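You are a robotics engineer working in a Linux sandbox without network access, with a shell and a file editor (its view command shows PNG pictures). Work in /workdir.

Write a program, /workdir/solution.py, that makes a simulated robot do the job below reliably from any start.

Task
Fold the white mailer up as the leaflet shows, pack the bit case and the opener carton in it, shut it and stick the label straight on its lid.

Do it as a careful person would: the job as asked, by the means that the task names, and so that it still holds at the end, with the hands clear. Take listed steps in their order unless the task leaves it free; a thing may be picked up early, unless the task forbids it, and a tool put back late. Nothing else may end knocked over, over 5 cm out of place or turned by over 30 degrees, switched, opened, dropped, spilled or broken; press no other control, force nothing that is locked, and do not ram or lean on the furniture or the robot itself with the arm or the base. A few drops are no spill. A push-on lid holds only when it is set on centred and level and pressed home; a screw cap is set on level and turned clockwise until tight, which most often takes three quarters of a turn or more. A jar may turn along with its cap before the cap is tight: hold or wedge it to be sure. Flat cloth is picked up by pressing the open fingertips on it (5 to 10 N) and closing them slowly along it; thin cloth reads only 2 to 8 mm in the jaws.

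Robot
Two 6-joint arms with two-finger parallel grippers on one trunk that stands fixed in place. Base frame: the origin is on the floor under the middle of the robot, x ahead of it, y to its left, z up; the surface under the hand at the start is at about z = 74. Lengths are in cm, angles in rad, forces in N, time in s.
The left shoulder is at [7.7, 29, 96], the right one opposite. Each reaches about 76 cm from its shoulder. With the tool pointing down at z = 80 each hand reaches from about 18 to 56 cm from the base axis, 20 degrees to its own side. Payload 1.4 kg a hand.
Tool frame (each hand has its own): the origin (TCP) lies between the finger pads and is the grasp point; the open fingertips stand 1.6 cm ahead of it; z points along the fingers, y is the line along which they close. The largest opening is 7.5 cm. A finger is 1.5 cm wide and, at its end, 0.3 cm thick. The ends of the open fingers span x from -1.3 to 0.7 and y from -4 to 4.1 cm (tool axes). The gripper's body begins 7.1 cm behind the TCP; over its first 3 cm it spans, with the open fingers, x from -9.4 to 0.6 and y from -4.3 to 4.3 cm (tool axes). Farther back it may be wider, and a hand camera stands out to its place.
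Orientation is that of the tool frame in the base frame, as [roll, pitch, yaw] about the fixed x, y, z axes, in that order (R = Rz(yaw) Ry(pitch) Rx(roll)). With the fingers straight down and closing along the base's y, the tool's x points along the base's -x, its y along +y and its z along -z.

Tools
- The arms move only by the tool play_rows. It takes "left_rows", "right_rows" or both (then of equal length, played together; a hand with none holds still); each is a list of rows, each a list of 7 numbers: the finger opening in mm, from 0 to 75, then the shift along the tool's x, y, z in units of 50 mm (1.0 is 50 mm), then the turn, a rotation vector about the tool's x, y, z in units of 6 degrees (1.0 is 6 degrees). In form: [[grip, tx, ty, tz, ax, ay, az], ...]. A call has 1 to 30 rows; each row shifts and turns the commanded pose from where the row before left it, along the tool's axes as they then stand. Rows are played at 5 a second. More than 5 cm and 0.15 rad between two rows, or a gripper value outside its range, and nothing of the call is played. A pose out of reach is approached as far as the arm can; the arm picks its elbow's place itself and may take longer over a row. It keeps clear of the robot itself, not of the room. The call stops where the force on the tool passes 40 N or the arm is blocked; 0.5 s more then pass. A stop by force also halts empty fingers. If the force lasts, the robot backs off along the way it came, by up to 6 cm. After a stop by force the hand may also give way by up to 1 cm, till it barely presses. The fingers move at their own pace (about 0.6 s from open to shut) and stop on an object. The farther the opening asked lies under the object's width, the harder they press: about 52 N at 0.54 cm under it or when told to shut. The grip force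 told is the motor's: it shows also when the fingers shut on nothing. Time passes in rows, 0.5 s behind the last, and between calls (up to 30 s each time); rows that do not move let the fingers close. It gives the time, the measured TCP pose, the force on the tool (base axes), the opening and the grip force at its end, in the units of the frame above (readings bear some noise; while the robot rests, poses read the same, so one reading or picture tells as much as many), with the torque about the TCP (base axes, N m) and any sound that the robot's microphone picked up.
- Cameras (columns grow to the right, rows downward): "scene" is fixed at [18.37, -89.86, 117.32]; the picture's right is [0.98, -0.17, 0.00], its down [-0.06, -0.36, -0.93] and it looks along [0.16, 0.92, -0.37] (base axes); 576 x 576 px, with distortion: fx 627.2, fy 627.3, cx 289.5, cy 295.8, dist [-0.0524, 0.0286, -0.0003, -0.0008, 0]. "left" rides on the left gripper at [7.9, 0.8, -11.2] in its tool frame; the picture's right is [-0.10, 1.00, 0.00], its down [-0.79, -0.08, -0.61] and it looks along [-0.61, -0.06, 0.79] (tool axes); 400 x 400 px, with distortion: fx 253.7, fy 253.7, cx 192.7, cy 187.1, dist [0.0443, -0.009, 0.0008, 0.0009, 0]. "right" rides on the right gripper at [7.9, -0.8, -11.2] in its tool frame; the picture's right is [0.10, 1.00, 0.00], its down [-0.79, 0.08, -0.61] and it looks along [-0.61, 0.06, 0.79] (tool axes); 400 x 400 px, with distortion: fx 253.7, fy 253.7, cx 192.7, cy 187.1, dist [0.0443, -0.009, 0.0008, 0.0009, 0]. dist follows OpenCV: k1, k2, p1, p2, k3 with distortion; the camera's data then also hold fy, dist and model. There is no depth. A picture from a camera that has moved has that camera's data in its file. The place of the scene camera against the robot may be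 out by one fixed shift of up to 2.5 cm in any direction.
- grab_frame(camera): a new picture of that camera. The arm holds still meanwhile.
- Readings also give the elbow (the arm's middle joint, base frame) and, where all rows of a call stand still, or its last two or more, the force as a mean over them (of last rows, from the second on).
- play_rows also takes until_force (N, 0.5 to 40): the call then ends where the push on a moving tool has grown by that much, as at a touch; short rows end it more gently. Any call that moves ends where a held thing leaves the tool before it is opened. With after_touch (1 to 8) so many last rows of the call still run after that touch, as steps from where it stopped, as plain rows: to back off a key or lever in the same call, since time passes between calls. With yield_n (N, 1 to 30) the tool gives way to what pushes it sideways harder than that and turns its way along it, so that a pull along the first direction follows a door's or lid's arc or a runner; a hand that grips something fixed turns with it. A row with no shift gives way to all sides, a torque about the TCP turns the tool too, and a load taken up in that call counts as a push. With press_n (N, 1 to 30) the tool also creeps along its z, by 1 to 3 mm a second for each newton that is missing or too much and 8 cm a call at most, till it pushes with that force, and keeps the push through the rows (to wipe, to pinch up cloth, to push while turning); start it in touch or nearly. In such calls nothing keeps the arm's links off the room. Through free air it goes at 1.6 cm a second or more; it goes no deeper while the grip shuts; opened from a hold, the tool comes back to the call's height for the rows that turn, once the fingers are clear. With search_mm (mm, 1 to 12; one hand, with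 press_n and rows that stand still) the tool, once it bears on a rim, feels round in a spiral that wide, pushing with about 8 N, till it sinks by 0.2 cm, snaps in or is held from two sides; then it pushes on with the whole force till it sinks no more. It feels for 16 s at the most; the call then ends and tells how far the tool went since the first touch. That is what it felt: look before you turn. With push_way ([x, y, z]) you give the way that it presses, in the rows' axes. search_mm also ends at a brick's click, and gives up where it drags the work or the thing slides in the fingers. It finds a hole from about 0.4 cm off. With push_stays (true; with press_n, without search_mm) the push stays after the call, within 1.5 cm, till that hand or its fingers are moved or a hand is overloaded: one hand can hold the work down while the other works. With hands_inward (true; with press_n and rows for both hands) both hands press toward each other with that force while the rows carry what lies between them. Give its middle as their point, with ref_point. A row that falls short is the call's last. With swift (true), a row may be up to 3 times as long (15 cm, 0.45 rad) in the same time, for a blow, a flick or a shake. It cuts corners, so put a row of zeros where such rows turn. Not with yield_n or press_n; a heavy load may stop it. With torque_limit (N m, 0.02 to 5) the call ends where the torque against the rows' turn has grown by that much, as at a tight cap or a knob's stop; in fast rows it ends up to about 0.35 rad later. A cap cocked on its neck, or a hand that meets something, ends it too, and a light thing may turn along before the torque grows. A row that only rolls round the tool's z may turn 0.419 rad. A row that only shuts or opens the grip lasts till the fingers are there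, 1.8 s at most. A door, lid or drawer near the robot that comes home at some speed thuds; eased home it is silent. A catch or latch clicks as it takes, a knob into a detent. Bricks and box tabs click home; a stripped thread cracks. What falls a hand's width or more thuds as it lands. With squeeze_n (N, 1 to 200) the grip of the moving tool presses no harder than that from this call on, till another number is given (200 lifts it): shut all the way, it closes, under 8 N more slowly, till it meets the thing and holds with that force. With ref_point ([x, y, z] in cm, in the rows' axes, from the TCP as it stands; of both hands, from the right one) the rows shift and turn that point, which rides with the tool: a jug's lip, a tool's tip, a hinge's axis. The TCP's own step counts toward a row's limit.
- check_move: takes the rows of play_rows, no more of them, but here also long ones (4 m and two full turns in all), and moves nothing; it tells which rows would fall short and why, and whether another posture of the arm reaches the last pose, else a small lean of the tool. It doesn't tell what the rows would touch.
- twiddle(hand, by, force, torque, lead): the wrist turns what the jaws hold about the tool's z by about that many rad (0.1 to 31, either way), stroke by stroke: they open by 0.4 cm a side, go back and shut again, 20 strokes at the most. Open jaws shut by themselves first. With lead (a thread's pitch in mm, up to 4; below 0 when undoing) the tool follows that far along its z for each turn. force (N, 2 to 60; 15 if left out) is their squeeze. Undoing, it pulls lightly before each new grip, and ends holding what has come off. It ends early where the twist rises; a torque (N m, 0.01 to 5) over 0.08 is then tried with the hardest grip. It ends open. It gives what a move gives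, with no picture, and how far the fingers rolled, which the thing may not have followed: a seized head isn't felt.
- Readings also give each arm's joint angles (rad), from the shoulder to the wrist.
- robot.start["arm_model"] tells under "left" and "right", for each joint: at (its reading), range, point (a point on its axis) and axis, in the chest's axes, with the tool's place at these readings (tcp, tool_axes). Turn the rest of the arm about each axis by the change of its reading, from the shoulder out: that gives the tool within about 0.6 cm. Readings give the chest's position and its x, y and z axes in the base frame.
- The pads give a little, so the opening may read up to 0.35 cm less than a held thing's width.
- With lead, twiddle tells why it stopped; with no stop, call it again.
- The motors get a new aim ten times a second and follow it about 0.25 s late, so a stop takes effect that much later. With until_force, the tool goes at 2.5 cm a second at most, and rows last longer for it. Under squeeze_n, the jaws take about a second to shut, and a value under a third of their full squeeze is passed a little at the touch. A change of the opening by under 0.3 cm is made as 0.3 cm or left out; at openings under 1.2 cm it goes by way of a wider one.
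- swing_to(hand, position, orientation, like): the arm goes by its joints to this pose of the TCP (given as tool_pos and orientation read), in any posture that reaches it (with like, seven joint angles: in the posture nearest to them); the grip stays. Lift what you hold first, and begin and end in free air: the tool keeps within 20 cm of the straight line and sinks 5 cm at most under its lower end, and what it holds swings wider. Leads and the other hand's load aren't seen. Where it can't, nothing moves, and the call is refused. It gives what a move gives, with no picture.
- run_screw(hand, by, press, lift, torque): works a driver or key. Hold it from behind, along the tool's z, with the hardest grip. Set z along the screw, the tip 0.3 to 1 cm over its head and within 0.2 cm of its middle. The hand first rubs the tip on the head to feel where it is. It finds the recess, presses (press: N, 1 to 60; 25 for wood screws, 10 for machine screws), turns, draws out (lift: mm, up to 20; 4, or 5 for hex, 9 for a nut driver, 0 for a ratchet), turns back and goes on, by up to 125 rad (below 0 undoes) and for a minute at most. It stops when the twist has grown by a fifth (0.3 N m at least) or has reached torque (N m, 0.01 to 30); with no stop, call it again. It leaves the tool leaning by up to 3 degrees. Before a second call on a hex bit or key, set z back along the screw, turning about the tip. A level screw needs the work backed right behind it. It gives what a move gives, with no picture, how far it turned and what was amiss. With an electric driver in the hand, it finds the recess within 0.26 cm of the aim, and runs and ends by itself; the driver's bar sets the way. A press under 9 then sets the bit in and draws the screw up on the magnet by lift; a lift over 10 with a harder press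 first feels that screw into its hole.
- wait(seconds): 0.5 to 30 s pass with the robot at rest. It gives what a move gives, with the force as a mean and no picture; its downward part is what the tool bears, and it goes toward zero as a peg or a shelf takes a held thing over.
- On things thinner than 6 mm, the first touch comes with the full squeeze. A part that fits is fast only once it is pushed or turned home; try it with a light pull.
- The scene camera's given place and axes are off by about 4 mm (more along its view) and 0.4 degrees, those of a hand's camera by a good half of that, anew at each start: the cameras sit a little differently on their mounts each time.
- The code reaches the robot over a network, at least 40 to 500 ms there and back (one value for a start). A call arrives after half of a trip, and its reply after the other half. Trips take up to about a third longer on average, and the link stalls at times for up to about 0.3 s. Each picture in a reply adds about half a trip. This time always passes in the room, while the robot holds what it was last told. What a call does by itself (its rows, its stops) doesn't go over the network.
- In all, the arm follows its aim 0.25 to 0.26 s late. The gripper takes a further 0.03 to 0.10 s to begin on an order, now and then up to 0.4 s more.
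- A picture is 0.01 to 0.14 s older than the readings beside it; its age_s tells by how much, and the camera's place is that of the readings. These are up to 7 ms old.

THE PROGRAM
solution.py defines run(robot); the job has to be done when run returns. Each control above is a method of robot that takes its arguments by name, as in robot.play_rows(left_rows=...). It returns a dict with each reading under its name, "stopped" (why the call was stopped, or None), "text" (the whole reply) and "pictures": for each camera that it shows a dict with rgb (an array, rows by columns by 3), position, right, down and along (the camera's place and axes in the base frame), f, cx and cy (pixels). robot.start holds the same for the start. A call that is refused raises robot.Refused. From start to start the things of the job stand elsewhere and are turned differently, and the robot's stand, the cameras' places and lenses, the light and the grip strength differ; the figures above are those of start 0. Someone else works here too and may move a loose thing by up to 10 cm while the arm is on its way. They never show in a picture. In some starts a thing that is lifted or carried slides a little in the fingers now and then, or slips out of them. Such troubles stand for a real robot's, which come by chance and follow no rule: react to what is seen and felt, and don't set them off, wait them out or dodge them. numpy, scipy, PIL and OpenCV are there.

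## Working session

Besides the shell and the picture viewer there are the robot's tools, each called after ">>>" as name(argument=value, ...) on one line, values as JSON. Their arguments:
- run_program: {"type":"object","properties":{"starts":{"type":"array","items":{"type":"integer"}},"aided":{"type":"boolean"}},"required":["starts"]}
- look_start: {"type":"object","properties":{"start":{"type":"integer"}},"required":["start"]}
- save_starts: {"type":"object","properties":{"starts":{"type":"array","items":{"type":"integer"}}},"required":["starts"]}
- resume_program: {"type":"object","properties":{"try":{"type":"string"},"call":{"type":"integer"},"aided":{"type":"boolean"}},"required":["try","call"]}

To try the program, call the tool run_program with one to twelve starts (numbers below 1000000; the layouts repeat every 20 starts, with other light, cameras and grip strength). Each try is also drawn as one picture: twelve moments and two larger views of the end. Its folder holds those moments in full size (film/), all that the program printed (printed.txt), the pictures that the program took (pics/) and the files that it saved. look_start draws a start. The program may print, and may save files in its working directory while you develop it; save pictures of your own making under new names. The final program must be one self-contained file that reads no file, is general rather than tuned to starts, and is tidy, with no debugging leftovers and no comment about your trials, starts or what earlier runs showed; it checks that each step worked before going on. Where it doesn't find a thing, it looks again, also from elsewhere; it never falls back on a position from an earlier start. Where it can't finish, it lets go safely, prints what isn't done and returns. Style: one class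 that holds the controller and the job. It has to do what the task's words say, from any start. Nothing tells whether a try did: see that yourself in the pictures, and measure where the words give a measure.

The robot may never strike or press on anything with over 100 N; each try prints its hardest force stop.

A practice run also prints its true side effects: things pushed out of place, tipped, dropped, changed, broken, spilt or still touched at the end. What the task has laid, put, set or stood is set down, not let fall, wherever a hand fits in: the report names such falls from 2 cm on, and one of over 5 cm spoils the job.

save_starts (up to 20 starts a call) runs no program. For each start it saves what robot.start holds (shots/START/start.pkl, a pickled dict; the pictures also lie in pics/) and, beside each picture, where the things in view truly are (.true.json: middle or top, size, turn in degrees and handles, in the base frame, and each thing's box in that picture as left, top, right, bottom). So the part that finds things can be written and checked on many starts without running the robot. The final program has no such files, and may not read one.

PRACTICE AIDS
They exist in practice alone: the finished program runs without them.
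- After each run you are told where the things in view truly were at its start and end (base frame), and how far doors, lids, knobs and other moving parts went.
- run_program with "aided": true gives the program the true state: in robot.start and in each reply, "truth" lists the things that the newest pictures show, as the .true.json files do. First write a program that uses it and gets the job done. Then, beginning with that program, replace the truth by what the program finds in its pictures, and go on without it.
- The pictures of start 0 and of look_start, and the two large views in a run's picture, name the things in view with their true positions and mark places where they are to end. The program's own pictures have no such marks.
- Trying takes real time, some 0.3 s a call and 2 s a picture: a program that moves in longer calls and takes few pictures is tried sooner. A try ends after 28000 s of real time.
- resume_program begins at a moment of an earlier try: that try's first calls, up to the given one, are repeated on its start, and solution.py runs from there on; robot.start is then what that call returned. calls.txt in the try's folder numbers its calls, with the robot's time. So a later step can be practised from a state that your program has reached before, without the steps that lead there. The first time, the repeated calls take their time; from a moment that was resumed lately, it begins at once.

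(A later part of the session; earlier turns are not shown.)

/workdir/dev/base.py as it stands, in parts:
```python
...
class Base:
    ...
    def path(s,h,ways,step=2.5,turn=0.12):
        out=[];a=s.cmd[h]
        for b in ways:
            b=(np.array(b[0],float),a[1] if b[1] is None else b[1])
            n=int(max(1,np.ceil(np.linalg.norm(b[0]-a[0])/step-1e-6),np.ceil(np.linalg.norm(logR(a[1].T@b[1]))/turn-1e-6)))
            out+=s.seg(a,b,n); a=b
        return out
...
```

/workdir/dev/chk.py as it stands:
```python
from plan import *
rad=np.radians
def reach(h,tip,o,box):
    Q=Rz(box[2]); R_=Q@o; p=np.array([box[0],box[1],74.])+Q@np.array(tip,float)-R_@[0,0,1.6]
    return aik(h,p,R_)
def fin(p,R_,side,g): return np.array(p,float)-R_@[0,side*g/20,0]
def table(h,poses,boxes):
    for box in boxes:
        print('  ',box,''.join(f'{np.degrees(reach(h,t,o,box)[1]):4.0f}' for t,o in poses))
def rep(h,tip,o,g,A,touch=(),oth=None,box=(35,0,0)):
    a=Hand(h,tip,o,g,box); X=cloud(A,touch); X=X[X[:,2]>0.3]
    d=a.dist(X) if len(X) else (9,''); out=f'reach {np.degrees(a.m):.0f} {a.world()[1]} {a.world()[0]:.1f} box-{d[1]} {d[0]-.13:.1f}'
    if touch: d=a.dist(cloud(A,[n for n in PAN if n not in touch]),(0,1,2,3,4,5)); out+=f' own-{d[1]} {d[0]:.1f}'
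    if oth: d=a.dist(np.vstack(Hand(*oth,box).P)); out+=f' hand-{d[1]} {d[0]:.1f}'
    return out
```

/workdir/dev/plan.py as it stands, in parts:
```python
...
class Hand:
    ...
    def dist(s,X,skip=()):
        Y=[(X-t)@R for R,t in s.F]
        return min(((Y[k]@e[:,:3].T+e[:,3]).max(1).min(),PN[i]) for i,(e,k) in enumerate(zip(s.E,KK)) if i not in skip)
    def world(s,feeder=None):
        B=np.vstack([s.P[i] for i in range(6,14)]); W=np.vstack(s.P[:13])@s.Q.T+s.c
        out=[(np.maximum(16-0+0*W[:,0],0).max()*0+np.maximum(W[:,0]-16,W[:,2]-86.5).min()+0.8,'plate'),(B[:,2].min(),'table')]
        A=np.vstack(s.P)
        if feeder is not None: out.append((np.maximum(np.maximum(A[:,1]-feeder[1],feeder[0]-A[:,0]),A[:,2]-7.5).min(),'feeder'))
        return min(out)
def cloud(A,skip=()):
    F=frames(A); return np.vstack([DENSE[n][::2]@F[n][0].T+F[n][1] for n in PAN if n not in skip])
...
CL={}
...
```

```bash
cd /workdir; cat > dev/dp.py <<'E'
from chk import *
def score(h,tip,o,g,A,touch,oth,box,own=(0,3),ownm=0.9):
    a=Hand(h,tip,o,g,box); out=[(np.degrees(a.m)/12,'reach')]
    if a.m<0.03: return out[0][0]-1,'reach'
    w=a.world(); out.append((w[0]-(1.0 if w[1]=='plate' else 0.5),w[1]))
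    if out[-1][0]<-0.5: return out[-1]
    key=(tuple(A.items()),touch)
    if key not in CL:
        X=cloud(A,touch); CL[key]=(X[X[:,2]>0.3],cloud(A,[n for n in PAN if n not in touch]) if touch else None)
    X,T=CL[key]; d=a.dist(X); out.append((d[0]-0.13+(0.5 if d[1]=='tip' else 0),'box-'+d[1]))
    if out[-1][0]<-0.5: return out[-1]
    if T is not None: d=a.dist(T,own); out.append((d[0]+ownm,'own-'+d[1]))
    if oth:
        k=(oth[0],tuple(oth[1]),oth[2].tobytes(),oth[3],box)
        if k not in CL: CL[k]=np.vstack(Hand(*oth,box).P)
        d=a.dist(CL[k][::2]); out.append((d[0]-2,'hand-'+d[1]))
    return min(out)
def dp(h,cases,box,Y=range(-135,61,15),P=range(-20,61,10),Rr=range(-60,41,10),cap=1.3,w=0.012,**kw):
    G=list(itertools.product(Y,P,Rr)); O=np.array([ori(*g) for g in G])
    D=np.degrees(np.arccos(np.clip((np.einsum('aij,bij->ab',O,O)-1)/2,-1,1)))
    S=[[score(h,tip(o) if callable(tip) else tip,o,g,A,t,oth,box,**kw) for o in O] for tip,g,A,t,oth in cases]
    C=np.array([[np.exp(-2*min(s[0],cap)) for s in r] for r in S]); tot=C[0]; back=[]
    for c in C[1:]:
        M=tot[:,None]+w*D*(1+D/40)*0.3; back.append(M.argmin(0)); tot=M.min(0)+c
    i=[tot.argmin()]
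    for bk in back[::-1]: i.append(bk[i[-1]])
    for r,k in zip(S,i[::-1]): print('  ',G[k],f'{r[k][0]:.1f}',r[k][1],'| best',f'{max(r)[0]:.1f}',G[r.index(max(r))])
E
cat > tmp/r3.py <<'E'
import sys; sys.path.insert(0,'/workdir/dev')
from dp import *
k=int(sys.argv[1]); n='Lbear' if k>0 else 'Lfear'
A0={'front':90,'back':88,'Lbear':-36,'Rbear':-36,'Rfear':-36,'Lfear':-36 if k>0 else 88,'Lwing':12}
if k<0: A0['Lbear']=88
A0['Lfear']=-36
oth=(R,(-5.4,-4.5,3.3),ori(90,35,0),0)
cs=[]
for e in (-50,0,45,90,125,152):
    A={**A0,n:max(e,-36)}; cs.append((pt({**A0,n:e},n,[k*(5.4+2.0),9+3.7,-0.6]),0,A,(n,),oth))
print(n); dp(L,cs,(37,2,0))
E
(python3 tmp/r3.py 1 > tmp/o1.txt &  python3 tmp/r3.py -1 > tmp/o2.txt; wait); cat tmp/o1.txt tmp/o2.txt
```

```text
Lbear
   (45, 0, -60) 0.8 box-body | best 1.5 (-30, 0, -20)
   (45, 0, -60) 1.4 own-mid | best 1.8 (-15, 20, -60)
   (45, 0, -60) 1.5 own-mid | best 2.3 (-15, 0, -60)
   (45, 0, -60) 1.4 reach | best 2.4 (30, 0, -60)
   (45, 0, -60) 1.3 reach | best 1.5 (-135, 10, 30)
   (45, 0, -60) 1.2 box-body | best 1.4 (0, 50, -10)
Lfear
   (-75, 50, 0) 1.1 reach | best 2.2 (-60, 20, 10)
   (-75, 50, 0) 1.3 own-mid | best 1.8 (-90, 10, 30)
   (-75, 50, 0) 1.7 own-mid | best 2.3 (30, -10, -50)
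   (-75, 50, 0) 1.7 own-mid | best 2.1 (15, 10, -60)
   (-75, 50, -10) 1.6 box-body | best 1.7 (30, 0, -60)
   (-75, 50, -10) 0.9 box-mid | best 1.1 (-75, 50, -20)
```

```bash
cd /workdir && ls dev && wc -l dev/*.py && cat dev/pipe.py
```

```text
__pycache__
base.py
bm.py
cal1.py
cal2.py
cal3.py
cal4.py
cal5.py
cal6.py
chk.py
dp.py
edge.py
ex2.py
exp.py
flat.py
geo.py
hm.py
kin.py
lay.py
pipe.py
plan.py
show.py
snaps.py
tmpl.py
vis.py
   68 dev/base.py
   72 dev/bm.py
   15 dev/cal1.py
   22 dev/cal2.py
   38 dev/cal3.py
   28 dev/cal4.py
   26 dev/cal5.py
   17 dev/cal6.py
   15 dev/chk.py
   27 dev/dp.py
   13 dev/edge.py
   91 dev/ex2.py
   72 dev/exp.py
   70 dev/flat.py
   28 dev/geo.py
   43 dev/hm.py
   67 dev/kin.py
   27 dev/lay.py
  155 dev/pipe.py
   74 dev/plan.py
   19 dev/show.py
   10 dev/snaps.py
   40 dev/tmpl.py
   21 dev/vis.py
 1058 total
from ex2 import *
rad=np.radians
L,R=H
def lidp(b,a,r,Y,p,tilt,g=75,side=1,F=0):
    o=Ry(90-a)@ori(-90,p,0)@Rx(tilt)
    return b.fin([5.4+r*np.cos(rad(a)),Y,0.13+r*np.sin(rad(a))],o,side,g),o,[0,0,-F]
K=np.array([(0,11.6,10.3,112,-22),(15,11.5,9,105,-18),(30,11.5,8,92,-14),(45,11.8,7,78,-10),(60,12.8,6.3,58,-4),(73,13.6,6,38,0)])
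def KK(a): return [np.interp(a,K[:,0],K[:,i]) for i in range(5)]
def stepB(b):
    o=ori(22,0,-68); F=lambda p,o=o:b.fin(p,o,1,75)
    b.mv(L,([17,15,8],None),(F([15.5,16,5]),o),(F([15.5,15,1.5]),o),g=75,free=True)
    oh=ori(65,40,0)
    b.go(R,(b.tip[R][0]+[-2,0,4],None),([-1,-4,6],oh),([-1,-4,2],oh),g=50); b.mv(R,([-1,-4,0.4],oh),([-1,-4,0.4],oh,[0,0,-24]),step=0.7)
    b.mv(L,(F([15.5,15,0.3]),o),(F([17,10.3,0.3]),o),step=0.7); b.snap('under')
    P=lambda a,F=0:lidp(b,a,14,6,32,0,0,F=F)
    b.mv(L,*[lidp(b,*KK(a)) for a in np.linspace(6,66,11)],step=2); b.snap('up')
    b.mv(L,P(86),step=2); b.snap('around')
    b.mv(L,P(86),g=0); b.snap('pinch'); b.mv(L,P(88,8))
    b.mv(R,([-1,-4,1.5],oh),([-2,-10,10],oh),([-4,-26,16],ori(30,15,0)),free=True); b.snap('left')
def stepE(b):
    P=lambda a,F=0:lidp(b,a,14,6,32,0,0,F=F)
    b.mv(L,*[P(a,9) for a in np.linspace(92,120,6)],step=1.5); b.snap('120')
    b.mv(L,*[P(a,8) for a in np.linspace(124,142,5)],step=1.5); b.snap('142'); b.pic('scene')
    b.upd(b.robot.wait(seconds=6)); b.angles('held')
    b.mv(L,*[P(a,5) for a in np.linspace(135,82,9)],step=2); b.snap('82')
def stepT(b):
    P=lambda a,F=0:lidp(b,a,14,6,32,0,0,F=F)
    b.mv(L,P(80),g=14); b.snap('loose')
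    b.mv(L,lidp(b,72,13.3,6,46,0,14,-1),step=2); b.snap('72')
    b.mv(L,*[lidp(b,*KK(a),g=14,side=-1) for a in np.linspace(62,45,4)],step=2); b.snap('45')
    b.mv(L,*[lidp(b,*KK(a),g=30,side=-1) for a in np.linspace(45,22,4)],g=30,step=2); b.snap('22')
    b.mv(L,(b.tip[L][0]+[-2,9,1],None),step=1.5); b.snap('out')
    b.go(L,([10,26,16],ori(0,10,-20))); b.pic('scene'); b.angles('tipped'); log({k:(v['centre'],v.get('yaw')) for k,v in b.truth.items() if k in('white mailer','lid','front wall','back wall')})
def setframe(b,c,a):
    old=(b.c.copy(),b.a); b.c=np.array([c[0],c[1],74.]); b.a=a; Q=Rz(old[1]-a)
    b.tip={h:(Rz(-a)@(old[0]-b.c)+Q@t[0],Q@t[1],*[Q@f for f in t[2:]]) for h,t in b.tip.items()}
def wallp(h,th,F=0,X=-5.4,z=0.13,Y=4.5,p=35,r=3.2):
    a=rad(th); sg=SG[h]
    return np.array([X,sg*Y,z])+r*np.array([-np.cos(a),0,np.sin(a)]),Ry(th-90)@ori(-90*sg,p,0),[0,0,-F]
def stepD(b):
    m=b.truth['white mailer']; a=m['yaw']+90; t=m['tilt']
    setframe(b,np.array(m['centre'])+Rz(a)@[5.4*np.cos(rad(t))-5.4,0,0],a)
    W=lambda t,r=3.2,F=0,th=None:wallp(R,t if th is None else th,F,5.4-10.8*np.cos(rad(t)),0.13+10.8*np.sin(rad(t)),r=r)
    b.mv(R,([-6,-16,22],ori(60,30,-10)),W(t,9),g=55,free=True)
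    b.mv(R,W(t),step=1.5); b.snap('around'); b.mv(R,W(t),g=0); b.snap('pinched')
    b.mv(R,W(55),step=1.5)
    setframe(b,(37,2),0)
    b.mv(R,W(55),step=1.5); b.snap('moved')
    b.mv(R,*[W(x,th=55+(55-x)*0.3,F=min(3,(55-x)/5)) for x in np.linspace(50,0,8)],step=1.5); b.snap('down')
    b.mv(R,*[wallp(R,x,8) for x in np.linspace(75,104,5)],step=1.5); b.snap('104')
    b.mv(R,wallp(R,97,12),wallp(R,92,15)); b.snap('92'); b.pic('scene')
def mo(h,y,p,r): return ori(SG[h]*y,p,SG[h]*r)
def earp(h,k,th,e,rho=3.4,r=3.4,off=0.6):
    n=('L' if h==L else 'R')+('bear' if k>0 else 'fear')
    return pt({'front':th,'back':th,n:e},n,[k*(5.4+r),SG[h]*(9+rho),-off])
def stepEars(b,h,back=67):
    sg=SG[h]; m=lambda x,y,z:np.array([x,sg*y,z])
    o=mo(h,15,25,-52); o2=mo(h,25,35,-35); P=lambda e,th,**k:earp(h,1,th,e,**k)
    b.go(h,(m(9,22,10),o),(P(-18,back)+m(0,4,0.5),o),(P(-18,back),o),g=0)
    b.mv(h,*[(P(e,th),o) for e,th in ((0,75),(20,82),(40,84),(60,84),(80,84))],(P(105,84),mo(h,20,30,-43)),(P(132,84),o2),step=1.2); b.snap('bear')
    b.upd(b.robot.wait(seconds=3))
    b.mv(h,(P(105,84),mo(h,20,30,-43)),(P(75,84),o),(P(55,84),o),(P(55,84)+m(0,4,3),o),step=1.5,free=True); b.snap('  rel')
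    o=mo(h,-75,40,-5); P=lambda e,**k:earp(h,-1,90,e,**k)
    b.go(h,(m(-3,20,11),mo(h,-30,30,-25)),(P(-18)+m(0,4,3),o),(P(-18),o))
    b.mv(h,*[(P(e),o) for e in np.linspace(0,132,8)],step=1.2); b.snap('fear')
    b.upd(b.robot.wait(seconds=3))
    b.mv(h,*[(P(e),o) for e in (105,80,55)],(P(55)+m(0,4,4),o),step=1.5,free=True); b.snap('  rel'); b.pic('scene')
OTH={L:R,R:L}
def flapp(b,h,y,z,pitch=0,roll=-25,g=0,X=-1.5):
    o=mo(h,0,pitch,roll); return b.fin([X,SG[h]*y,z],o,-SG[h],g)+[0,SG[h]*0.3,0],o
def stepScoop(b,h,lean=68):
    k=OTH[h]; F=lambda *a,**kw:flapp(b,h,*a,**kw)
    b.mv(k,wallp(k,80,6),wallp(k,62,0),wallp(k,62,0,z=3.6)); b.snap('lifted')
    b.go(h,F(24,9,0,-30),F(25,3,0,-50),F(24,1.0,0,-50),g=0)
    b.mv(h,F(20.3,0.9,0,-50),step=1); b.snap('under')
    b.mv(k,wallp(k,64,0),wallp(k,lean,15),step=1); b.snap('down')
    b.mv(h,F(19.8,1.8,0,-48),F(19,3,0,-42),F(17.8,4.8,5,-36),F(15.8,6.8,12,-30),step=1.2); b.snap('a')
    b.mv(h,F(13,8.7,18),step=1.2); b.snap('b')
def stepHalf(b,h):
    F=lambda *a:flapp(b,h,*a,g=65)
    b.mv(h,F(12,9,18,-20),g=65,step=1.2)
    b.mv(h,F(10,9.7,22,-15),F(7.5,9.7,25,-20),step=1.2); b.snap('c')
    b.mv(h,F(5.3,8.6,25,-22),F(4.0,7.0,25,-22),step=1.2); b.snap('d')
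    for P1,P2 in (((4.0,5.8),(9.8,4.3)),((4.6,4.4),(9.7,3.7))):
        w,g=b.jaws(h,P1,P2,pitch=25,X=-1.5); b.mv(h,w,g=g,step=0.5); b.snap('r')
def lidq(b,h,a,r,Y,p,g=45,side=1,F=0):
    sg=SG[h]; o=Ry(90-a)@ori(-90*sg,p,0)
    return b.fin([5.4+r*np.cos(rad(a)),sg*Y,0.13+r*np.sin(rad(a))],o,side*sg,g),o,[0,0,-F]
def lean(h,t,f,F=0,r=3.2,dz=0):
    return wallp(h,t+f,F,5.4-10.8*np.cos(rad(t)),0.13+dz+10.8*np.sin(rad(t)),r=r)
def roofpt(t,f,r=4.3,off=0.13):
    a=rad(t+f); return np.array([5.4-10.8*np.cos(rad(t))-r*np.cos(a)-off*np.sin(a),0,0.13+10.8*np.sin(rad(t))+r*np.sin(a)-off*np.cos(a)])
def sidej(b,h,P1,P2,z=3,pitch=-22):
    """(depth,Y) of the inner faces of the inner and the outer fingertip, box on its back"""
    sg=SG[h]; d=np.subtract(P2,P1); c=np.add(P1,P2)/2; y=np.degrees(np.arctan2(-d[0],d[1]))
    return ([5.3+c[0],sg*c[1],z],ori(sg*y,pitch*np.clip(1-y/90,0,1),0)),10*np.hypot(*d)
def backp(a,N=0,r=5.2,Y=-2.5,off=0.5):
    return [5.4+r*np.cos(rad(a))+off*np.sin(rad(a)),Y,0.13+r*np.sin(rad(a))-off*np.cos(rad(a))],ori(90,22,12),N*np.array([-0.25,0,-0.97])
def stepE2(b,top=157,N=28):
    P=lambda a,F=0:lidp(b,a,14,6,32,0,0,F=F)
    b.mv(L,P(92,0)); setframe(b,(36,-1),0); b.mv(L,P(92,0),P(92,9),step=1.5); b.snap('carried')
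    b.mv(L,*[P(a,9) for a in np.linspace(98,139,9)],step=1.5); b.snap('139')
    o=backp(0)[1]
    b.go(R,([3,-14,14],o),backp(138,off=4)[:2],g=0)
    b.mv(R,backp(138),backp(142,12),step=1); b.snap('touch')
    b.mv(L,P(142),g=70); b.snap('open')
    b.mv(R,backp(149,20),backp(top,N),step=0.5); b.snap('press'); b.pic('scene')
    b.upd(b.robot.wait(seconds=6)); b.angles('held')
    b.mv(R,backp(149,14),backp(141,8),step=0.5); b.snap('back')
    b.mv(L,P(139),g=0); b.mv(L,P(139,8)); b.snap('pinch')
    b.mv(R,backp(138,off=4),([3,-14,14],o),([-4,-26,16],ori(30,15,0)),free=True)
    b.mv(L,*[P(a,5) for a in np.linspace(134,94,8)],step=2); b.snap('94')
    b.mv(L,P(94),g=50); b.snap('free'); b.mv(L,P(92),g=0)
def frontp(a,N=0,r=5.0,Y=-5.5,off=0.5):
    o=ori(90,np.interp(a,[25,110],[25,32]),np.interp(a,[25,80,150],[-36,-20,-10]))
    return [-5.4-r*np.cos(rad(a))-off*np.sin(rad(a)),Y,0.13+r*np.sin(rad(a))-off*np.cos(rad(a))],o,N*np.array([0.28,0,-0.96])
def stepFront(b,top=155,N=26):
    def P(a,F=0,dz=0):
        p,o,f=lidp(b,a,14,6,32,0,0,F=F); return p+[0,0,dz],o,f
    b.mv(L,P(92,0,1.5),P(90,0,4),step=1.5); setframe(b,(39.3,2),8); b.mv(L,P(83,0,7.5),step=1.5); b.snap('lifted')
    o=frontp(0)[1]
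    q=ori(90,22,-15); b.go(R,([-13,-9,10],q),([-13,-5.5,1.3],q),([-11.5,-5.5,1.0],ori(90,24,-26)),([-9.5,-5.5,0.9],o),g=0); b.snap('under')
    b.mv(L,P(83,0,0.3),P(83),step=1); b.snap('down')
    b.mv(L,P(82),g=45); p,q,_=P(82); o=ori(-90,32,0)
    b.go(L,(p+[0,10.5,1],q),([-2,15,10],o),([-0.5,4,3],o)); b.mv(L,([-0.5,4,2],o),g=0); b.snap('over')
    b.mv(L,([-0.5,4,0.45],o),([-0.5,4,0.45],o,[0,0,-28]),step=0.7); b.snap('held'); b.pic('scene')
    b.mv(R,*[frontp(a) for a in (22,32,45,60,75)],step=1); b.snap('broken')
    b.mv(R,frontp(55),frontp(35))
    o=ori(-90,32,8)
    b.mv(L,([-0.5,4,1.2],o),([2.8,5.5,1.2],o),([2.8,5.5,0.45],o),([2.8,5.5,0.45],o,[0,0,-26]),step=1); b.snap('moved')
    b.mv(R,*[frontp(a) for a in np.linspace(50,138,9)],frontp(146,14),frontp(top,N),step=1.5); b.snap('press')
    for i in range(3): b.upd(b.robot.wait(seconds=2.5)); b.angles('held'); log(b.where(R)[0])
    b.mv(R,*[frontp(a) for a in np.linspace(142,72,8)],step=2.5); b.snap('rel'); b.pic('scene')
def stepFront(b,top=155,N=26):
    def P(a,F=0,dz=0):
        p,o,f=lidp(b,a,14,6,32,0,0,F=F); return p+[0,0,dz],o,f
    b.mv(L,P(92,0,1.5),P(90,0,4),step=1.5); setframe(b,(39.3,2),8); b.mv(L,P(86,0,3),P(86,0,0),step=1.5); b.snap('placed')
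    W=lambda th,F=0,r=3.3:wallp(R,th,F,p=26,r=r,Y=5)
    o=W(44)[1]; J=lambda x,z:(np.array([x,-5,z])+3.75*np.array([np.sin(rad(44)),0,np.cos(rad(44))]),o)
    b.go(R,([-9,-9,12],W(70)[1]),J(-12.4,3),J(-12.4,0.9),g=75); b.snap('ready')
    b.mv(L,P(85,0,3),P(83,0,7.5),step=1.5); b.snap('lifted')
    b.mv(R,J(-9.3,0.9),step=1); b.snap('under')
    b.mv(L,P(83,0,0.3),P(83),step=1.2); b.snap('down')
    for g in (50,25):
        b.mv(R,(J(-9.3,0.9)[0]+(W(44)[0]-J(-9.3,0.9)[0])*(75-g)/75,o),g=g)
    b.mv(R,W(44),g=0); b.snap('pinched')
    b.mv(R,W(50,6),*[W(x,10) for x in (60,75,90)],step=1.5); b.snap('90')
    b.mv(L,P(79)); b.mv(L,P(81),g=45); p,q,_=P(81); o=ori(-90,32,8)
    b.go(L,(p+[0,10.5,1],q),([0,15,10],o),([2.6,5.5,3],o)); b.mv(L,([2.6,5.5,2],o),g=0); b.snap('over')
    b.mv(L,([2.6,5.5,0.45],o),([2.6,5.5,0.45],o,[0,0,-26]),step=0.7); b.snap('held')
    b.mv(R,W(70,3),W(55)); b.mv(R,W(55),g=30); b.mv(R,W(60,r=8)); b.mv(R,W(60,r=8),g=0); b.snap('out')
    b.go(R,frontp(30,r=7.5)[:2],frontp(30)[:2])
    b.mv(R,*[frontp(a) for a in np.linspace(50,138,9)],frontp(146,14),frontp(top,N),step=1.5); b.snap('press')
    for i in range(3): b.upd(b.robot.wait(seconds=2.5)); b.angles('held'); log(b.where(R)[0])
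    b.mv(R,*[frontp(a) for a in np.linspace(142,72,8)],step=2.5); b.snap('rel'); b.pic('scene')
```

```bash
cd /workdir && cat dev/exp.py dev/ex2.py dev/base.py dev/kin.py
```

```text
from base import *
import builtins,base
_log=open('log.txt','w')
def log(*a): builtins.print(*a,file=_log,flush=True)
base.print=log
def grav(h,q):
    p,R,P,A=afk(h,q,True)
    ms=[(1.4,(P[1]+P[2])/2,1),(1.0,(P[2]+P[3])/2,2),(0.45,(P[3]+P[4])/2,3),(0.4,P[4]+R@[0,0,2],4),(0.6,P[4]+R@[0.5,0,9],5)]
    return np.array([sum(np.cross(c-P[j],[0,0,-9.81*m])@A[j] for m,c,k in ms if k>=j)/100 for j in range(6)])
class Halt(Exception): pass
KJ=np.array([200,300,250,30,15,15.])
FR={0:([29.2,-3.4,74],8.6),3:([36.9,-8.0,74],-7.7),11:([37.8,2.7,74],2.8)}
class Exp(Base):
    lenient=False
    """poses are fingertip poses in the box frame"""
    def __init__(s,robot,start=0):
        super().__init__(robot); M=pickle.load(open('/workdir/tmp/models.pkl','rb')); s.x={h:M[start,h] for h in H}
        s.c=np.array(FR[start][0],float); s.a=FR[start][1]
        s.tip={h:s.where(h) for h in H}
    def true(s,h,p,R):
        x=s.x[h]; q=aik(h,p,R)[0]; p,R=afk(h,q+x[:6]+x[12:18]*grav(h,q)); c=np.array([35,0,74.]); Q=rv(x[21:24])
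        return Q@(p-c)+c+x[18:21],Q@R
    def read(s,h,p,R):
        a,A=p.copy(),R.copy()
        for i in range(4):
            b,B=s.true(h,a,A); a=a+p-b; A=R@B.T@A
        return a,A
    def where(s,h):
        p,R=s.true(h,*pose(s.r,h)); Q=Rz(-s.a)
        return Q@(p+R@[0,0,1.6]-s.c),Q@R
    def tocmd(s,h,p,R,F=None):
        R=Rz(s.a)@R; p,R=s.read(h,s.c+Rz(s.a)@p-R@[0,0,1.6],R)
        if F is None or not np.any(F): return p,R
        q=aik(h,p,R)[0]; _,_,P,A=afk(h,q,True)
        return afk(h,q+np.cross(A,p+R@[0,0,1.6]-P)@(Rz(s.a)@F)/100/KJ)
    def mk(s,h,ways,step):
        out=[];a=s.tip[h]; f0=a[2] if len(a)>2 else np.zeros(3)
        for b in ways:
            f=np.array(b[2] if len(b)>2 else [0,0,0],float)
            b=(np.array(b[0],float),a[1] if b[1] is None else b[1])
            n=int(max(1,np.ceil(np.linalg.norm(b[0]-a[0])/step-1e-6),np.ceil((np.linalg.norm(logR(a[1].T@b[1]))+0.012*np.linalg.norm(f-f0))/0.11-1e-6),np.ceil(np.linalg.norm(f-f0)/5)))
            out+=[(*w,f0+(f-f0)*(i+1)/n) for i,w in enumerate(s.seg(a,b,n))]; a=(*b,f); f0=f
        s.tip[h]=a; out=[s.tocmd(h,*w) for w in out]
        m=min(aik(h,*w)[1] for w in out)
        if m<0.02: log('!!! reach',h,m,np.degrees(aik(h,*min(out,key=lambda w:aik(h,*w)[1]))[0]))
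        return out
    def mv(s,h,*ways,g=None,step=2.5,free=False,**kw):
        if not isinstance(ways[0],tuple): ways=[(ways[0],ways[1] if len(ways)>1 else None)]
        ok=s.play({h:s.mk(h,ways,step)},{h:g},quiet=True,**kw)
        if not ok: s.tip[h]=s.where(h)
        p,R=s.where(h); log(f"[{s.r['clock']:.1f}]",h,'tip',p,'err',p-s.tip[h][0],np.degrees(logR(R@s.tip[h][1].T)).round(),'F',(Rz(-s.a)@s.r[h+'_contact_force']).round(),s.r[h+'_opening'])
        if not ok and not s.lenient: raise Halt()
        if free:
            p,R=pose(s.r,h); s.cmd[h]=(s.cmd[h][0]+0.6*(p-s.cmd[h][0]),rv(0.6*logR(R@s.cmd[h][1].T))@s.cmd[h][1])
        return ok
    def d(s,h,d,**kw): return s.mv(h,s.tip[h][0]+np.array(d,float),**kw)
    def angles(s,tag=''):
        m=s.truth['white mailer']
        log('   ',tag,{n.replace('left ','L').replace('right ','R').replace(' wall',''):t['now'] for n,t in s.truth.items() if 'now' in t and abs(t['now'])>0.4},'box',Rz(-s.a)@(m['centre']-s.c),round(m['yaw']+90-s.a),m['tilt'])

    def fin(s,p,R,side,g):
        """tip-centre position that puts the inner edge of the finger on tool side +-y at p"""
        return np.array(p,float)-R@[0,side*g/20,0]
    def hold(s,h,x,y,o,d=0.8,g=0):
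        s.mv(h,[x,y,6],o,g=g,free=True)
        s.mv(h,[x,y,1.4],free=True)
        z0=max(abs(o[2,0])*0.6+abs(o[2,1])*(0.2+g/20),0)
        s.mv(h,[x,y,0.26+z0-d],step=0.4)
    def reframe(s):
        m=s.truth['white mailer']; s.c=np.array([*m['centre'][:2],74.])
        if abs(m['yaw']+90-s.a)>0.7: s.a=m['yaw']+90
        s.tip={h:s.where(h) for h in H}
from exp import *
from bm import *
import os
class Count:
    def __init__(s,r): s._r=r; s.n=0; s.start=r.start; s.Refused=r.Refused
    def __getattr__(s,k):
        f=getattr(s._r,k)
        def g(**kw): s.n+=1; return f(**kw)
        return g
class Ex(Exp):
    def __init__(s,robot,start,frm=None):
        super().__init__(Count(robot),start); s.A={}; s.frm=frm; s.shots=[]
        if frm:
            d=pickle.load(open(f'/workdir/tmp/st_{frm}.pkl','rb')); s.robot.n=d.pop('calls'); s.__dict__.update(d)
    def todo(s,name):
        if s.frm==name: s.frm=None; return True
        if s.frm: return False
        pickle.dump(dict(cmd=s.cmd,grip=s.grip,truth=s.truth,tip=s.tip,c=s.c,a=s.a,calls=s.robot.n),open(f'/workdir/tmp/st_{name}.pkl','wb'))
        log('==',name,os.path.basename(os.getcwd()),'call',s.robot.n); return True
    def ang(s):
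        return {k:s.truth[v]['now'] for k,v in NAME.items() if v in s.truth}
    def angles(s,tag=''):
        m=s.truth['white mailer']
        log('   ',tag,' '.join(f'{k}={v:.0f}' for k,v in s.ang().items() if abs(v)>1.4),'| box',Rz(-s.a)@(m['centre']-s.c),round(m['yaw']+90-s.a),m['tilt'])
    def parts(s,h,tip=None):
        p,R=(tip or s.where(h))[:2]; R=Rz(s.a)@R; p=s.c+Rz(s.a)@p-R@[0,0,1.6]
        return [(a-s.c)@Rz(s.a) for a in hand(h,p,R,s.r[h+'_opening'])]
    def snap(s,tag):
        s.angles(tag); s.shots.append((tag,s.ang(),{h:s.parts(h) for h in H})); pickle.dump(s.shots,open('snaps.pkl','wb'))
    def two(s,W,G={},step=2.5,**kw):
        ok=s.play({h:s.mk(h,w,step) for h,w in W.items()},G,quiet=True,**kw)
        for h in W:
            if not ok: s.tip[h]=s.where(h)
            p,R=s.where(h); log(f"[{s.r['clock']:.1f}]",h,'tip',p,'err',p-s.tip[h][0],'F',Rz(-s.a)@s.r[h+'_contact_force'],s.r[h+'_opening'])
    def low(s,o,g=0): return abs(o[2,0])*0.6+abs(o[2,1])*(0.3+g/20)
    def hold(s,h,x,y,o,d=1.0,g=0,via=()):
        s.mv(h,*via,([x,y,2.0],o),g=g,free=True)
        s.mv(h,[x,y,0.26+s.low(o,g)-d],step=0.6)
    def press(s,h,x,y,o,N=25,via=()):
        s.mv(h,*via,([x,y,2.0],o),g=0,free=True); p=[x,y,0.1+s.low(o,0)]
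        s.mv(h,(p,o),(p,o,[0,0,-N]),step=0.7)
    def lift(s,h,edge,u,o,L_,pre,top,g=60):
        edge=np.array([*edge,0.]);u=np.array([*u,0.]); side=np.sign(o[:,1]@u)
        F=lambda p: s.fin(p,o,side,g)-o@[0.6*np.sign(-o[2,0])*min(1,abs(o[2,0])*10),0,0]
        s.mv(h,(F(edge+0.6*u+[0,0,4]),o),(F(edge+0.6*u+[0,0,1.2]),o),g=g,free=True)
        z0=F(edge)[2]
        s.mv(h,F(edge+0.6*u+[0,0,-0.7]),step=0.5)
        z=s.where(h)[0][2]-z0+0.12; log('z',round(z,2))
        s.mv(h,(F(edge+0.6*u+[0,0,z]),None),(F(edge-pre*u+[0,0,z]),None),step=0.5); s.snap('pushed')
        W=[(F(edge-L_*u+(L_-pre)*(u*np.cos(a))+EZ*np.sin(a)*(L_-pre*0.2)+[0,0,z]),None) for a in np.radians([1.5,3,4.5,6,8,*np.linspace(8,top,7)[1:]])]
        s.mv(h,*W,step=1.2); s.snap('lifted')
        s.d(h,(pre+2.5)*u+[0,0,1.5]); s.angles('released')
    def ear(s,h,n,o,top=105,r=3.3,rho=3.4,via=()):
        sg=SG[h]; A=s.ang(); k=-1 if 'fear' in n else 1
        P=lambda e,rho=rho:pt({**A,n:e},n,[k*(5.4+r),sg*(9+rho),-0.55])
        s.mv(h,*via,(P(-20)+[0,sg*4,6],o),(P(-20),o),g=0,free=True)
        s.mv(h,*[(P(e),o) for e in np.linspace(-10,top,8)],step=1.5); s.snap(n)
        s.mv(h,*[(P(e),o) for e in np.linspace(top,25,4)],(P(25)+[0,sg*3,5],o),step=2,free=True); s.angles('  rel')
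    def jaws(s,h,P1,P2,yaw=0,pitch=0,X=0):
        """(Y,z) of the inner faces of the inner and the outer fingertip"""
        sg=SG[h]; d=np.subtract(P2,P1); c=np.add(P1,P2)/2
        return ([X,sg*c[0],c[1]],Rx(sg*np.degrees(np.arctan2(d[1],d[0])))@ori(sg*yaw,pitch,0)),10*np.hypot(*d)
    def ear2(s,h,k,o,via=()):
        sg=SG[h]; P=lambda x,y,z:([k*x,sg*y,z],o)
        s.mv(h,*via,P(8.3,17,7),P(8.3,12.3,1.8),g=0,free=True)
        s.mv(h,P(4.5,12.5,2.0),P(3.0,11.3,2.5),P(2.8,9.3,3.2),P(3.4,7.6,3.6),step=1.2); s.snap('ear')
        s.mv(h,P(3.4,10,3.6),P(4,14,4),P(4,16,9),step=2,free=True); s.angles('  rel')
    def upd(s,r):
        super().upd(r)
        if r.get('truth'): s.fresh={t['name'].replace('white mailer ','') for t in r['truth']}
    def angles(s,tag=''):
        m=s.truth['white mailer']; f=lambda k:'' if NAME[k] in s.fresh else '?'
        log('   ',tag,' '.join(f'{k}={v:.0f}{f(k)}' for k,v in s.ang().items() if (abs(v)>1.4 and k not in s.quiet) or k in s.show),'| box',Rz(-s.a)@(m['centre']-s.c),round(m['yaw']+90-s.a),m['tilt'])
    quiet=();show=()
    def go(s,h,*ways,g=None,A=None,**kw):
        """free move with a clearance report"""
        g0=s.grip[h] if g is None else g; A={**s.ang(),**(A or {})}; a=s.tip[h]; worst={}
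        for b in ways:
            b=(np.array(b[0],float),a[1] if b[1] is None else b[1])
            for p,R in s.seg(a,b,int(np.linalg.norm(b[0]-a[0])/2)+1):
                Q=Rz(s.a)@R; parts=[(x-s.c)@Rz(s.a) for x in hand(h,s.c+Rz(s.a)@p-Q@[0,0,1.6],Q,g0/10)]
                for n,(w,d) in clear(parts,A,0.5).items():
                    if d<worst.get(n,(9,))[0]: worst[n]=(float(d),w,p.round())
            a=b
        if worst: log('   near',worst)
        return s.mv(h,*ways,g=g,free=True,**kw)
    def ear2(s,h,k,o,via=()):
        sg=SG[h]; P=lambda x,y,z:([k*x,sg*y,z],o)
        s.go(h,*via,P(10,16,7),P(10,11.9,2.0),g=0)
        s.mv(h,P(4.8,12.2,2.0),P(3.0,11.3,2.5),P(2.8,9.3,3.2),P(3.4,7.6,3.6),step=1.2); s.snap('ear')
        s.mv(h,P(3.4,10,3.6),P(4,14,4),P(4,16,9),step=2); s.angles('  rel')
import numpy as np, time, pickle, json, cv2
from kin import *
np.set_printoptions(suppress=True,precision=2,linewidth=200)
H=('left','right')
def pose(r,h):
    return np.array(r[h+'_tool_pos'],float), Rot.from_euler('xyz',r[h+'_orientation']).as_matrix()
def ori(yaw=0,pitch=0,roll=0):
    """fingers down; yaw about vertical, pitch>0 fingers point towards local +x, roll>0 towards local +y"""
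    return Rz(yaw)@Ry(-pitch)@Rx(roll)@DOWN
class Base:
    def __init__(s,robot):
        s.robot=robot; s.r=robot.start
        s.cmd={h:pose(s.r,h) for h in H}
        s.grip={h:75. for h in H}
        st=pickle.load(open('/workdir/shots/0/start.pkl','rb'))
        s.arm={h:Arm(st['arm_model'][h]) for h in H}
        s.truth={}; s.upd(s.r); s.n=0; s.log=[]
    def upd(s,r):
        for t in r.get('truth') or []: s.truth[t['name'].replace('white mailer ','')]=t
    def q(s,h): return np.array(s.r[h+'_joint angles'])[IDX]
    def seg(s,a,b,n):
        w=logR(a[1].T@b[1])
        return [(a[0]+(b[0]-a[0])*i/n,a[1]@rv(w*i/n)) for i in range(1,n+1)]
    def path(s,h,ways,step=2.5,turn=0.12):
        out=[];a=s.cmd[h]
        for b in ways:
            b=(np.array(b[0],float),a[1] if b[1] is None else b[1])
            n=int(max(1,np.ceil(np.linalg.norm(b[0]-a[0])/step-1e-6),np.ceil(np.linalg.norm(logR(a[1].T@b[1]))/turn-1e-6)))
            out+=s.seg(a,b,n); a=b
        return out
    def play(s,paths,grips={},quiet=False,**kw):
        n=max(len(p) for p in paths.values())
        paths={h:list(p)+[p[-1]]*(n-len(p)) for h,p in paths.items()}
        for h,g in grips.items():
            if g is not None: s.grip[h]=g
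        for k in range(0,n,30):
            args={}
            for h,p in paths.items():
                a=s.cmd[h];rows=[]
                for b in p[k:k+30]:
                    rows.append([float(s.grip[h]),*map(float,a[1].T@(b[0]-a[0])/5),*map(float,np.degrees(logR(a[1].T@b[1]))/6)]); a=b
                args[h+'_rows']=rows; s.cmd[h]=a
            s.r=s.robot.play_rows(**args,**kw); s.upd(s.r)
            odd=[l for l in s.r['text'].split('\n') if not l.startswith(('left_','right_','chest','clock')) and 'joints allow' not in l]
            odd=[l[:150].replace('out of reach, approached as far as the arm can','out of reach') for l in odd if not l.startswith('stops so far') and 'changed by as much' not in l]
            s.log.append((dict(s.cmd),{k:v for k,v in s.r.items() if k not in('pictures','text')})); pickle.dump(s.log,open('calls.pkl','wb'))
            for h in paths:
                p,R=pose(s.r,h)
                if not quiet or odd: print(f"[{s.r['clock']:.1f}] {h} cmd",s.cmd[h][0],'err',p-s.cmd[h][0],'rot',np.degrees(logR(R@s.cmd[h][1].T)).round(1),'F',s.r[h+'_contact_force'],'open',s.r[h+'_opening'],odd or '')
            if s.r['stopped'] or any('out of reach' in l for l in odd):
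                for h in paths: s.cmd[h]=pose(s.r,h)
                return False
        return True
    def go(s,h,p,R=None,g=None,step=2.5,**kw):
        return s.play({h:s.path(h,[(p,R)],step)},{h:g},**kw)
    def rel(s,h,d,**kw): return s.go(h,s.cmd[h][0]+np.array(d,float),**kw)
    def pic(s,c,name=None):
        g=s.robot.grab_frame(camera=c); s.upd(g); P=g['pictures'][c]
        s.n+=1
        pickle.dump(dict(pic=P,cam=c,r={k:v for k,v in s.r.items() if k!='pictures'},truth=s.truth,cmd=s.cmd),open(f'p{s.n:02d}_{name or c}.pkl','wb'))
        return P
    def frame(s):
        m=s.truth['white mailer']; c=np.array(m['centre']); c[2]=74.
        a=m['yaw']+90
        a=(a+90)%180-90
        return c,a
    def angles(s):
        print('   angles',{n:t['now'] for n,t in s.truth.items() if 'now' in t and abs(t['now'])>0.4},s.truth['white mailer']['centre'],s.truth['white mailer']['yaw'],s.truth['white mailer']['tilt'])
import numpy as np
from scipy.spatial.transform import Rotation as Rot
def rv(v): return Rot.from_rotvec(v).as_matrix()
def logR(R): return Rot.from_matrix(R).as_rotvec()
def Rx(d): return rv([np.radians(d),0,0])
def Ry(d): return rv([0,np.radians(d),0])
def Rz(d): return rv([0,0,np.radians(d)])
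DOWN=np.diag([-1.,1,-1])
IDX=[0,1,3,4,5,6]
def axrot(a,t):
    K=np.array([[0,-a[2],a[1]],[a[2],0,-a[0]],[-a[1],a[0],0]])
    return np.eye(3)+np.sin(t)*K+(1-np.cos(t))*K@K
class Arm:
    def __init__(s,m,chest=(0,0,96.)):
        s.at=np.array(m['at'])[IDX]; s.rng=np.array(m['range'])[IDX]
        s.pt=np.array(m['point'])[IDX]+chest; s.ax=np.array(m['axis'])[IDX]
        s.ax/=np.linalg.norm(s.ax,axis=1)[:,None]
        s.tcp=np.array(m['tcp'])+chest
        u,_,v=np.linalg.svd(np.array(m['tool_axes']).T); s.R=u@v
    def fk(s,q,full=False):
        R=np.eye(3); t=np.zeros(3); P=[];A=[]
        for i in range(6):
            P.append(R@s.pt[i]+t); A.append(R@s.ax[i])
            Q=axrot(s.ax[i],q[i]-s.at[i])
            t=t+R@(s.pt[i]-Q@s.pt[i]); R=R@Q
        p=R@s.tcp+t
        if full: return p,R@s.R,np.array(P),np.array(A)
        return p,R@s.R
    def jac(s,q):
        p,R,P,A=s.fk(q,True)
        return p,R,np.vstack([np.cross(A,p-P).T,A.T])
    def ik(s,p,R,q0=None,it=60):
        q=np.array(s.at if q0 is None else q0,float)
        W=np.array([1,1,1,20,20,20.])
        for i in range(it):
            pp,RR,J=s.jac(q)
            e=np.r_[p-pp,logR(R@RR.T)]*W
            if np.linalg.norm(e)<1e-3: break
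            J=J*W[:,None]
            d=np.linalg.solve(J.T@J+0.5*np.eye(6),J.T@e)
            d*=min(1,0.4/np.abs(d).max())
            q=q+d
        return q,np.linalg.norm(e),np.minimum(q-s.rng[:,0],s.rng[:,1]-q)
SG={'left':1,'right':-1}
LIM=np.array([[-2.583,3.019],[-1.536,2.059],[0.035,3.054],[-1.536,1.536],[0.035,3.107],[-2.059,2.059]])
EX,EY,EZ=np.eye(3)
def afk(h,q,full=False):
    s=SG[h]; B=np.array([6,30.*s,96]); R1=axrot(EZ,-s*q[0]); S=B+R1@[2.,0,0]
    R2=R1@axrot(EY,q[1]); E=S+R2@[0,0,26.4]
    R3=R2@axrot(EY,q[2]-np.pi/2); F=E+R3@[24.5,0,6.]
    R4=R3@axrot(EY,q[3]-np.pi/2); W=F+R4@[0,0,-7.4]
    R5=R4@axrot(EX,s*(q[4]-np.pi/2)); R=R5@axrot(EZ,s*q[5])@DOWN
    p=W+R@[4.405,0,16.63]
    if full: return p,R,np.array([B,S,E,F,W,W]),np.array([-s*EZ,R1[:,1],R1[:,1],R1[:,1],s*R4[:,0],s*R5[:,2]])
    return p,R
def aik(h,p,R):
    s=SG[h]; W=p-R@[4.405,0,16.63]-[6,30.*s,96]; th=np.arctan2(W[1],W[0])
    M=axrot(EZ,-th)@R@DOWN
    psi=np.arctan2(M[0,2],M[2,2]); a5=np.arcsin(np.clip(-M[1,2],-1,1)); a6=np.arctan2(M[1,0],M[1,1])
    r=np.hypot(W[0],W[1])-2+7.4*np.sin(psi); z=W[2]+7.4*np.cos(psi)
    L2=np.hypot(24.5,6); d=np.hypot(r,z); c=(d*d-26.4**2-L2*L2)/(2*26.4*L2)
    b=np.arccos(np.clip(c,-1,1))
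    q2=np.arctan2(r,z)-np.arctan2(L2*np.sin(b),26.4+L2*np.cos(b))
    q3=b-np.arctan2(24.5,6)+np.pi/2
    q=np.array([-s*th,q2,q3,psi-q2-q3+np.pi,s*a5+np.pi/2,s*a6])
    m=min(np.minimum(q-LIM[:,0],LIM[:,1]-q).min(),b-0.25 if c<1 else -0.25-(c-1))
    return q,m
```

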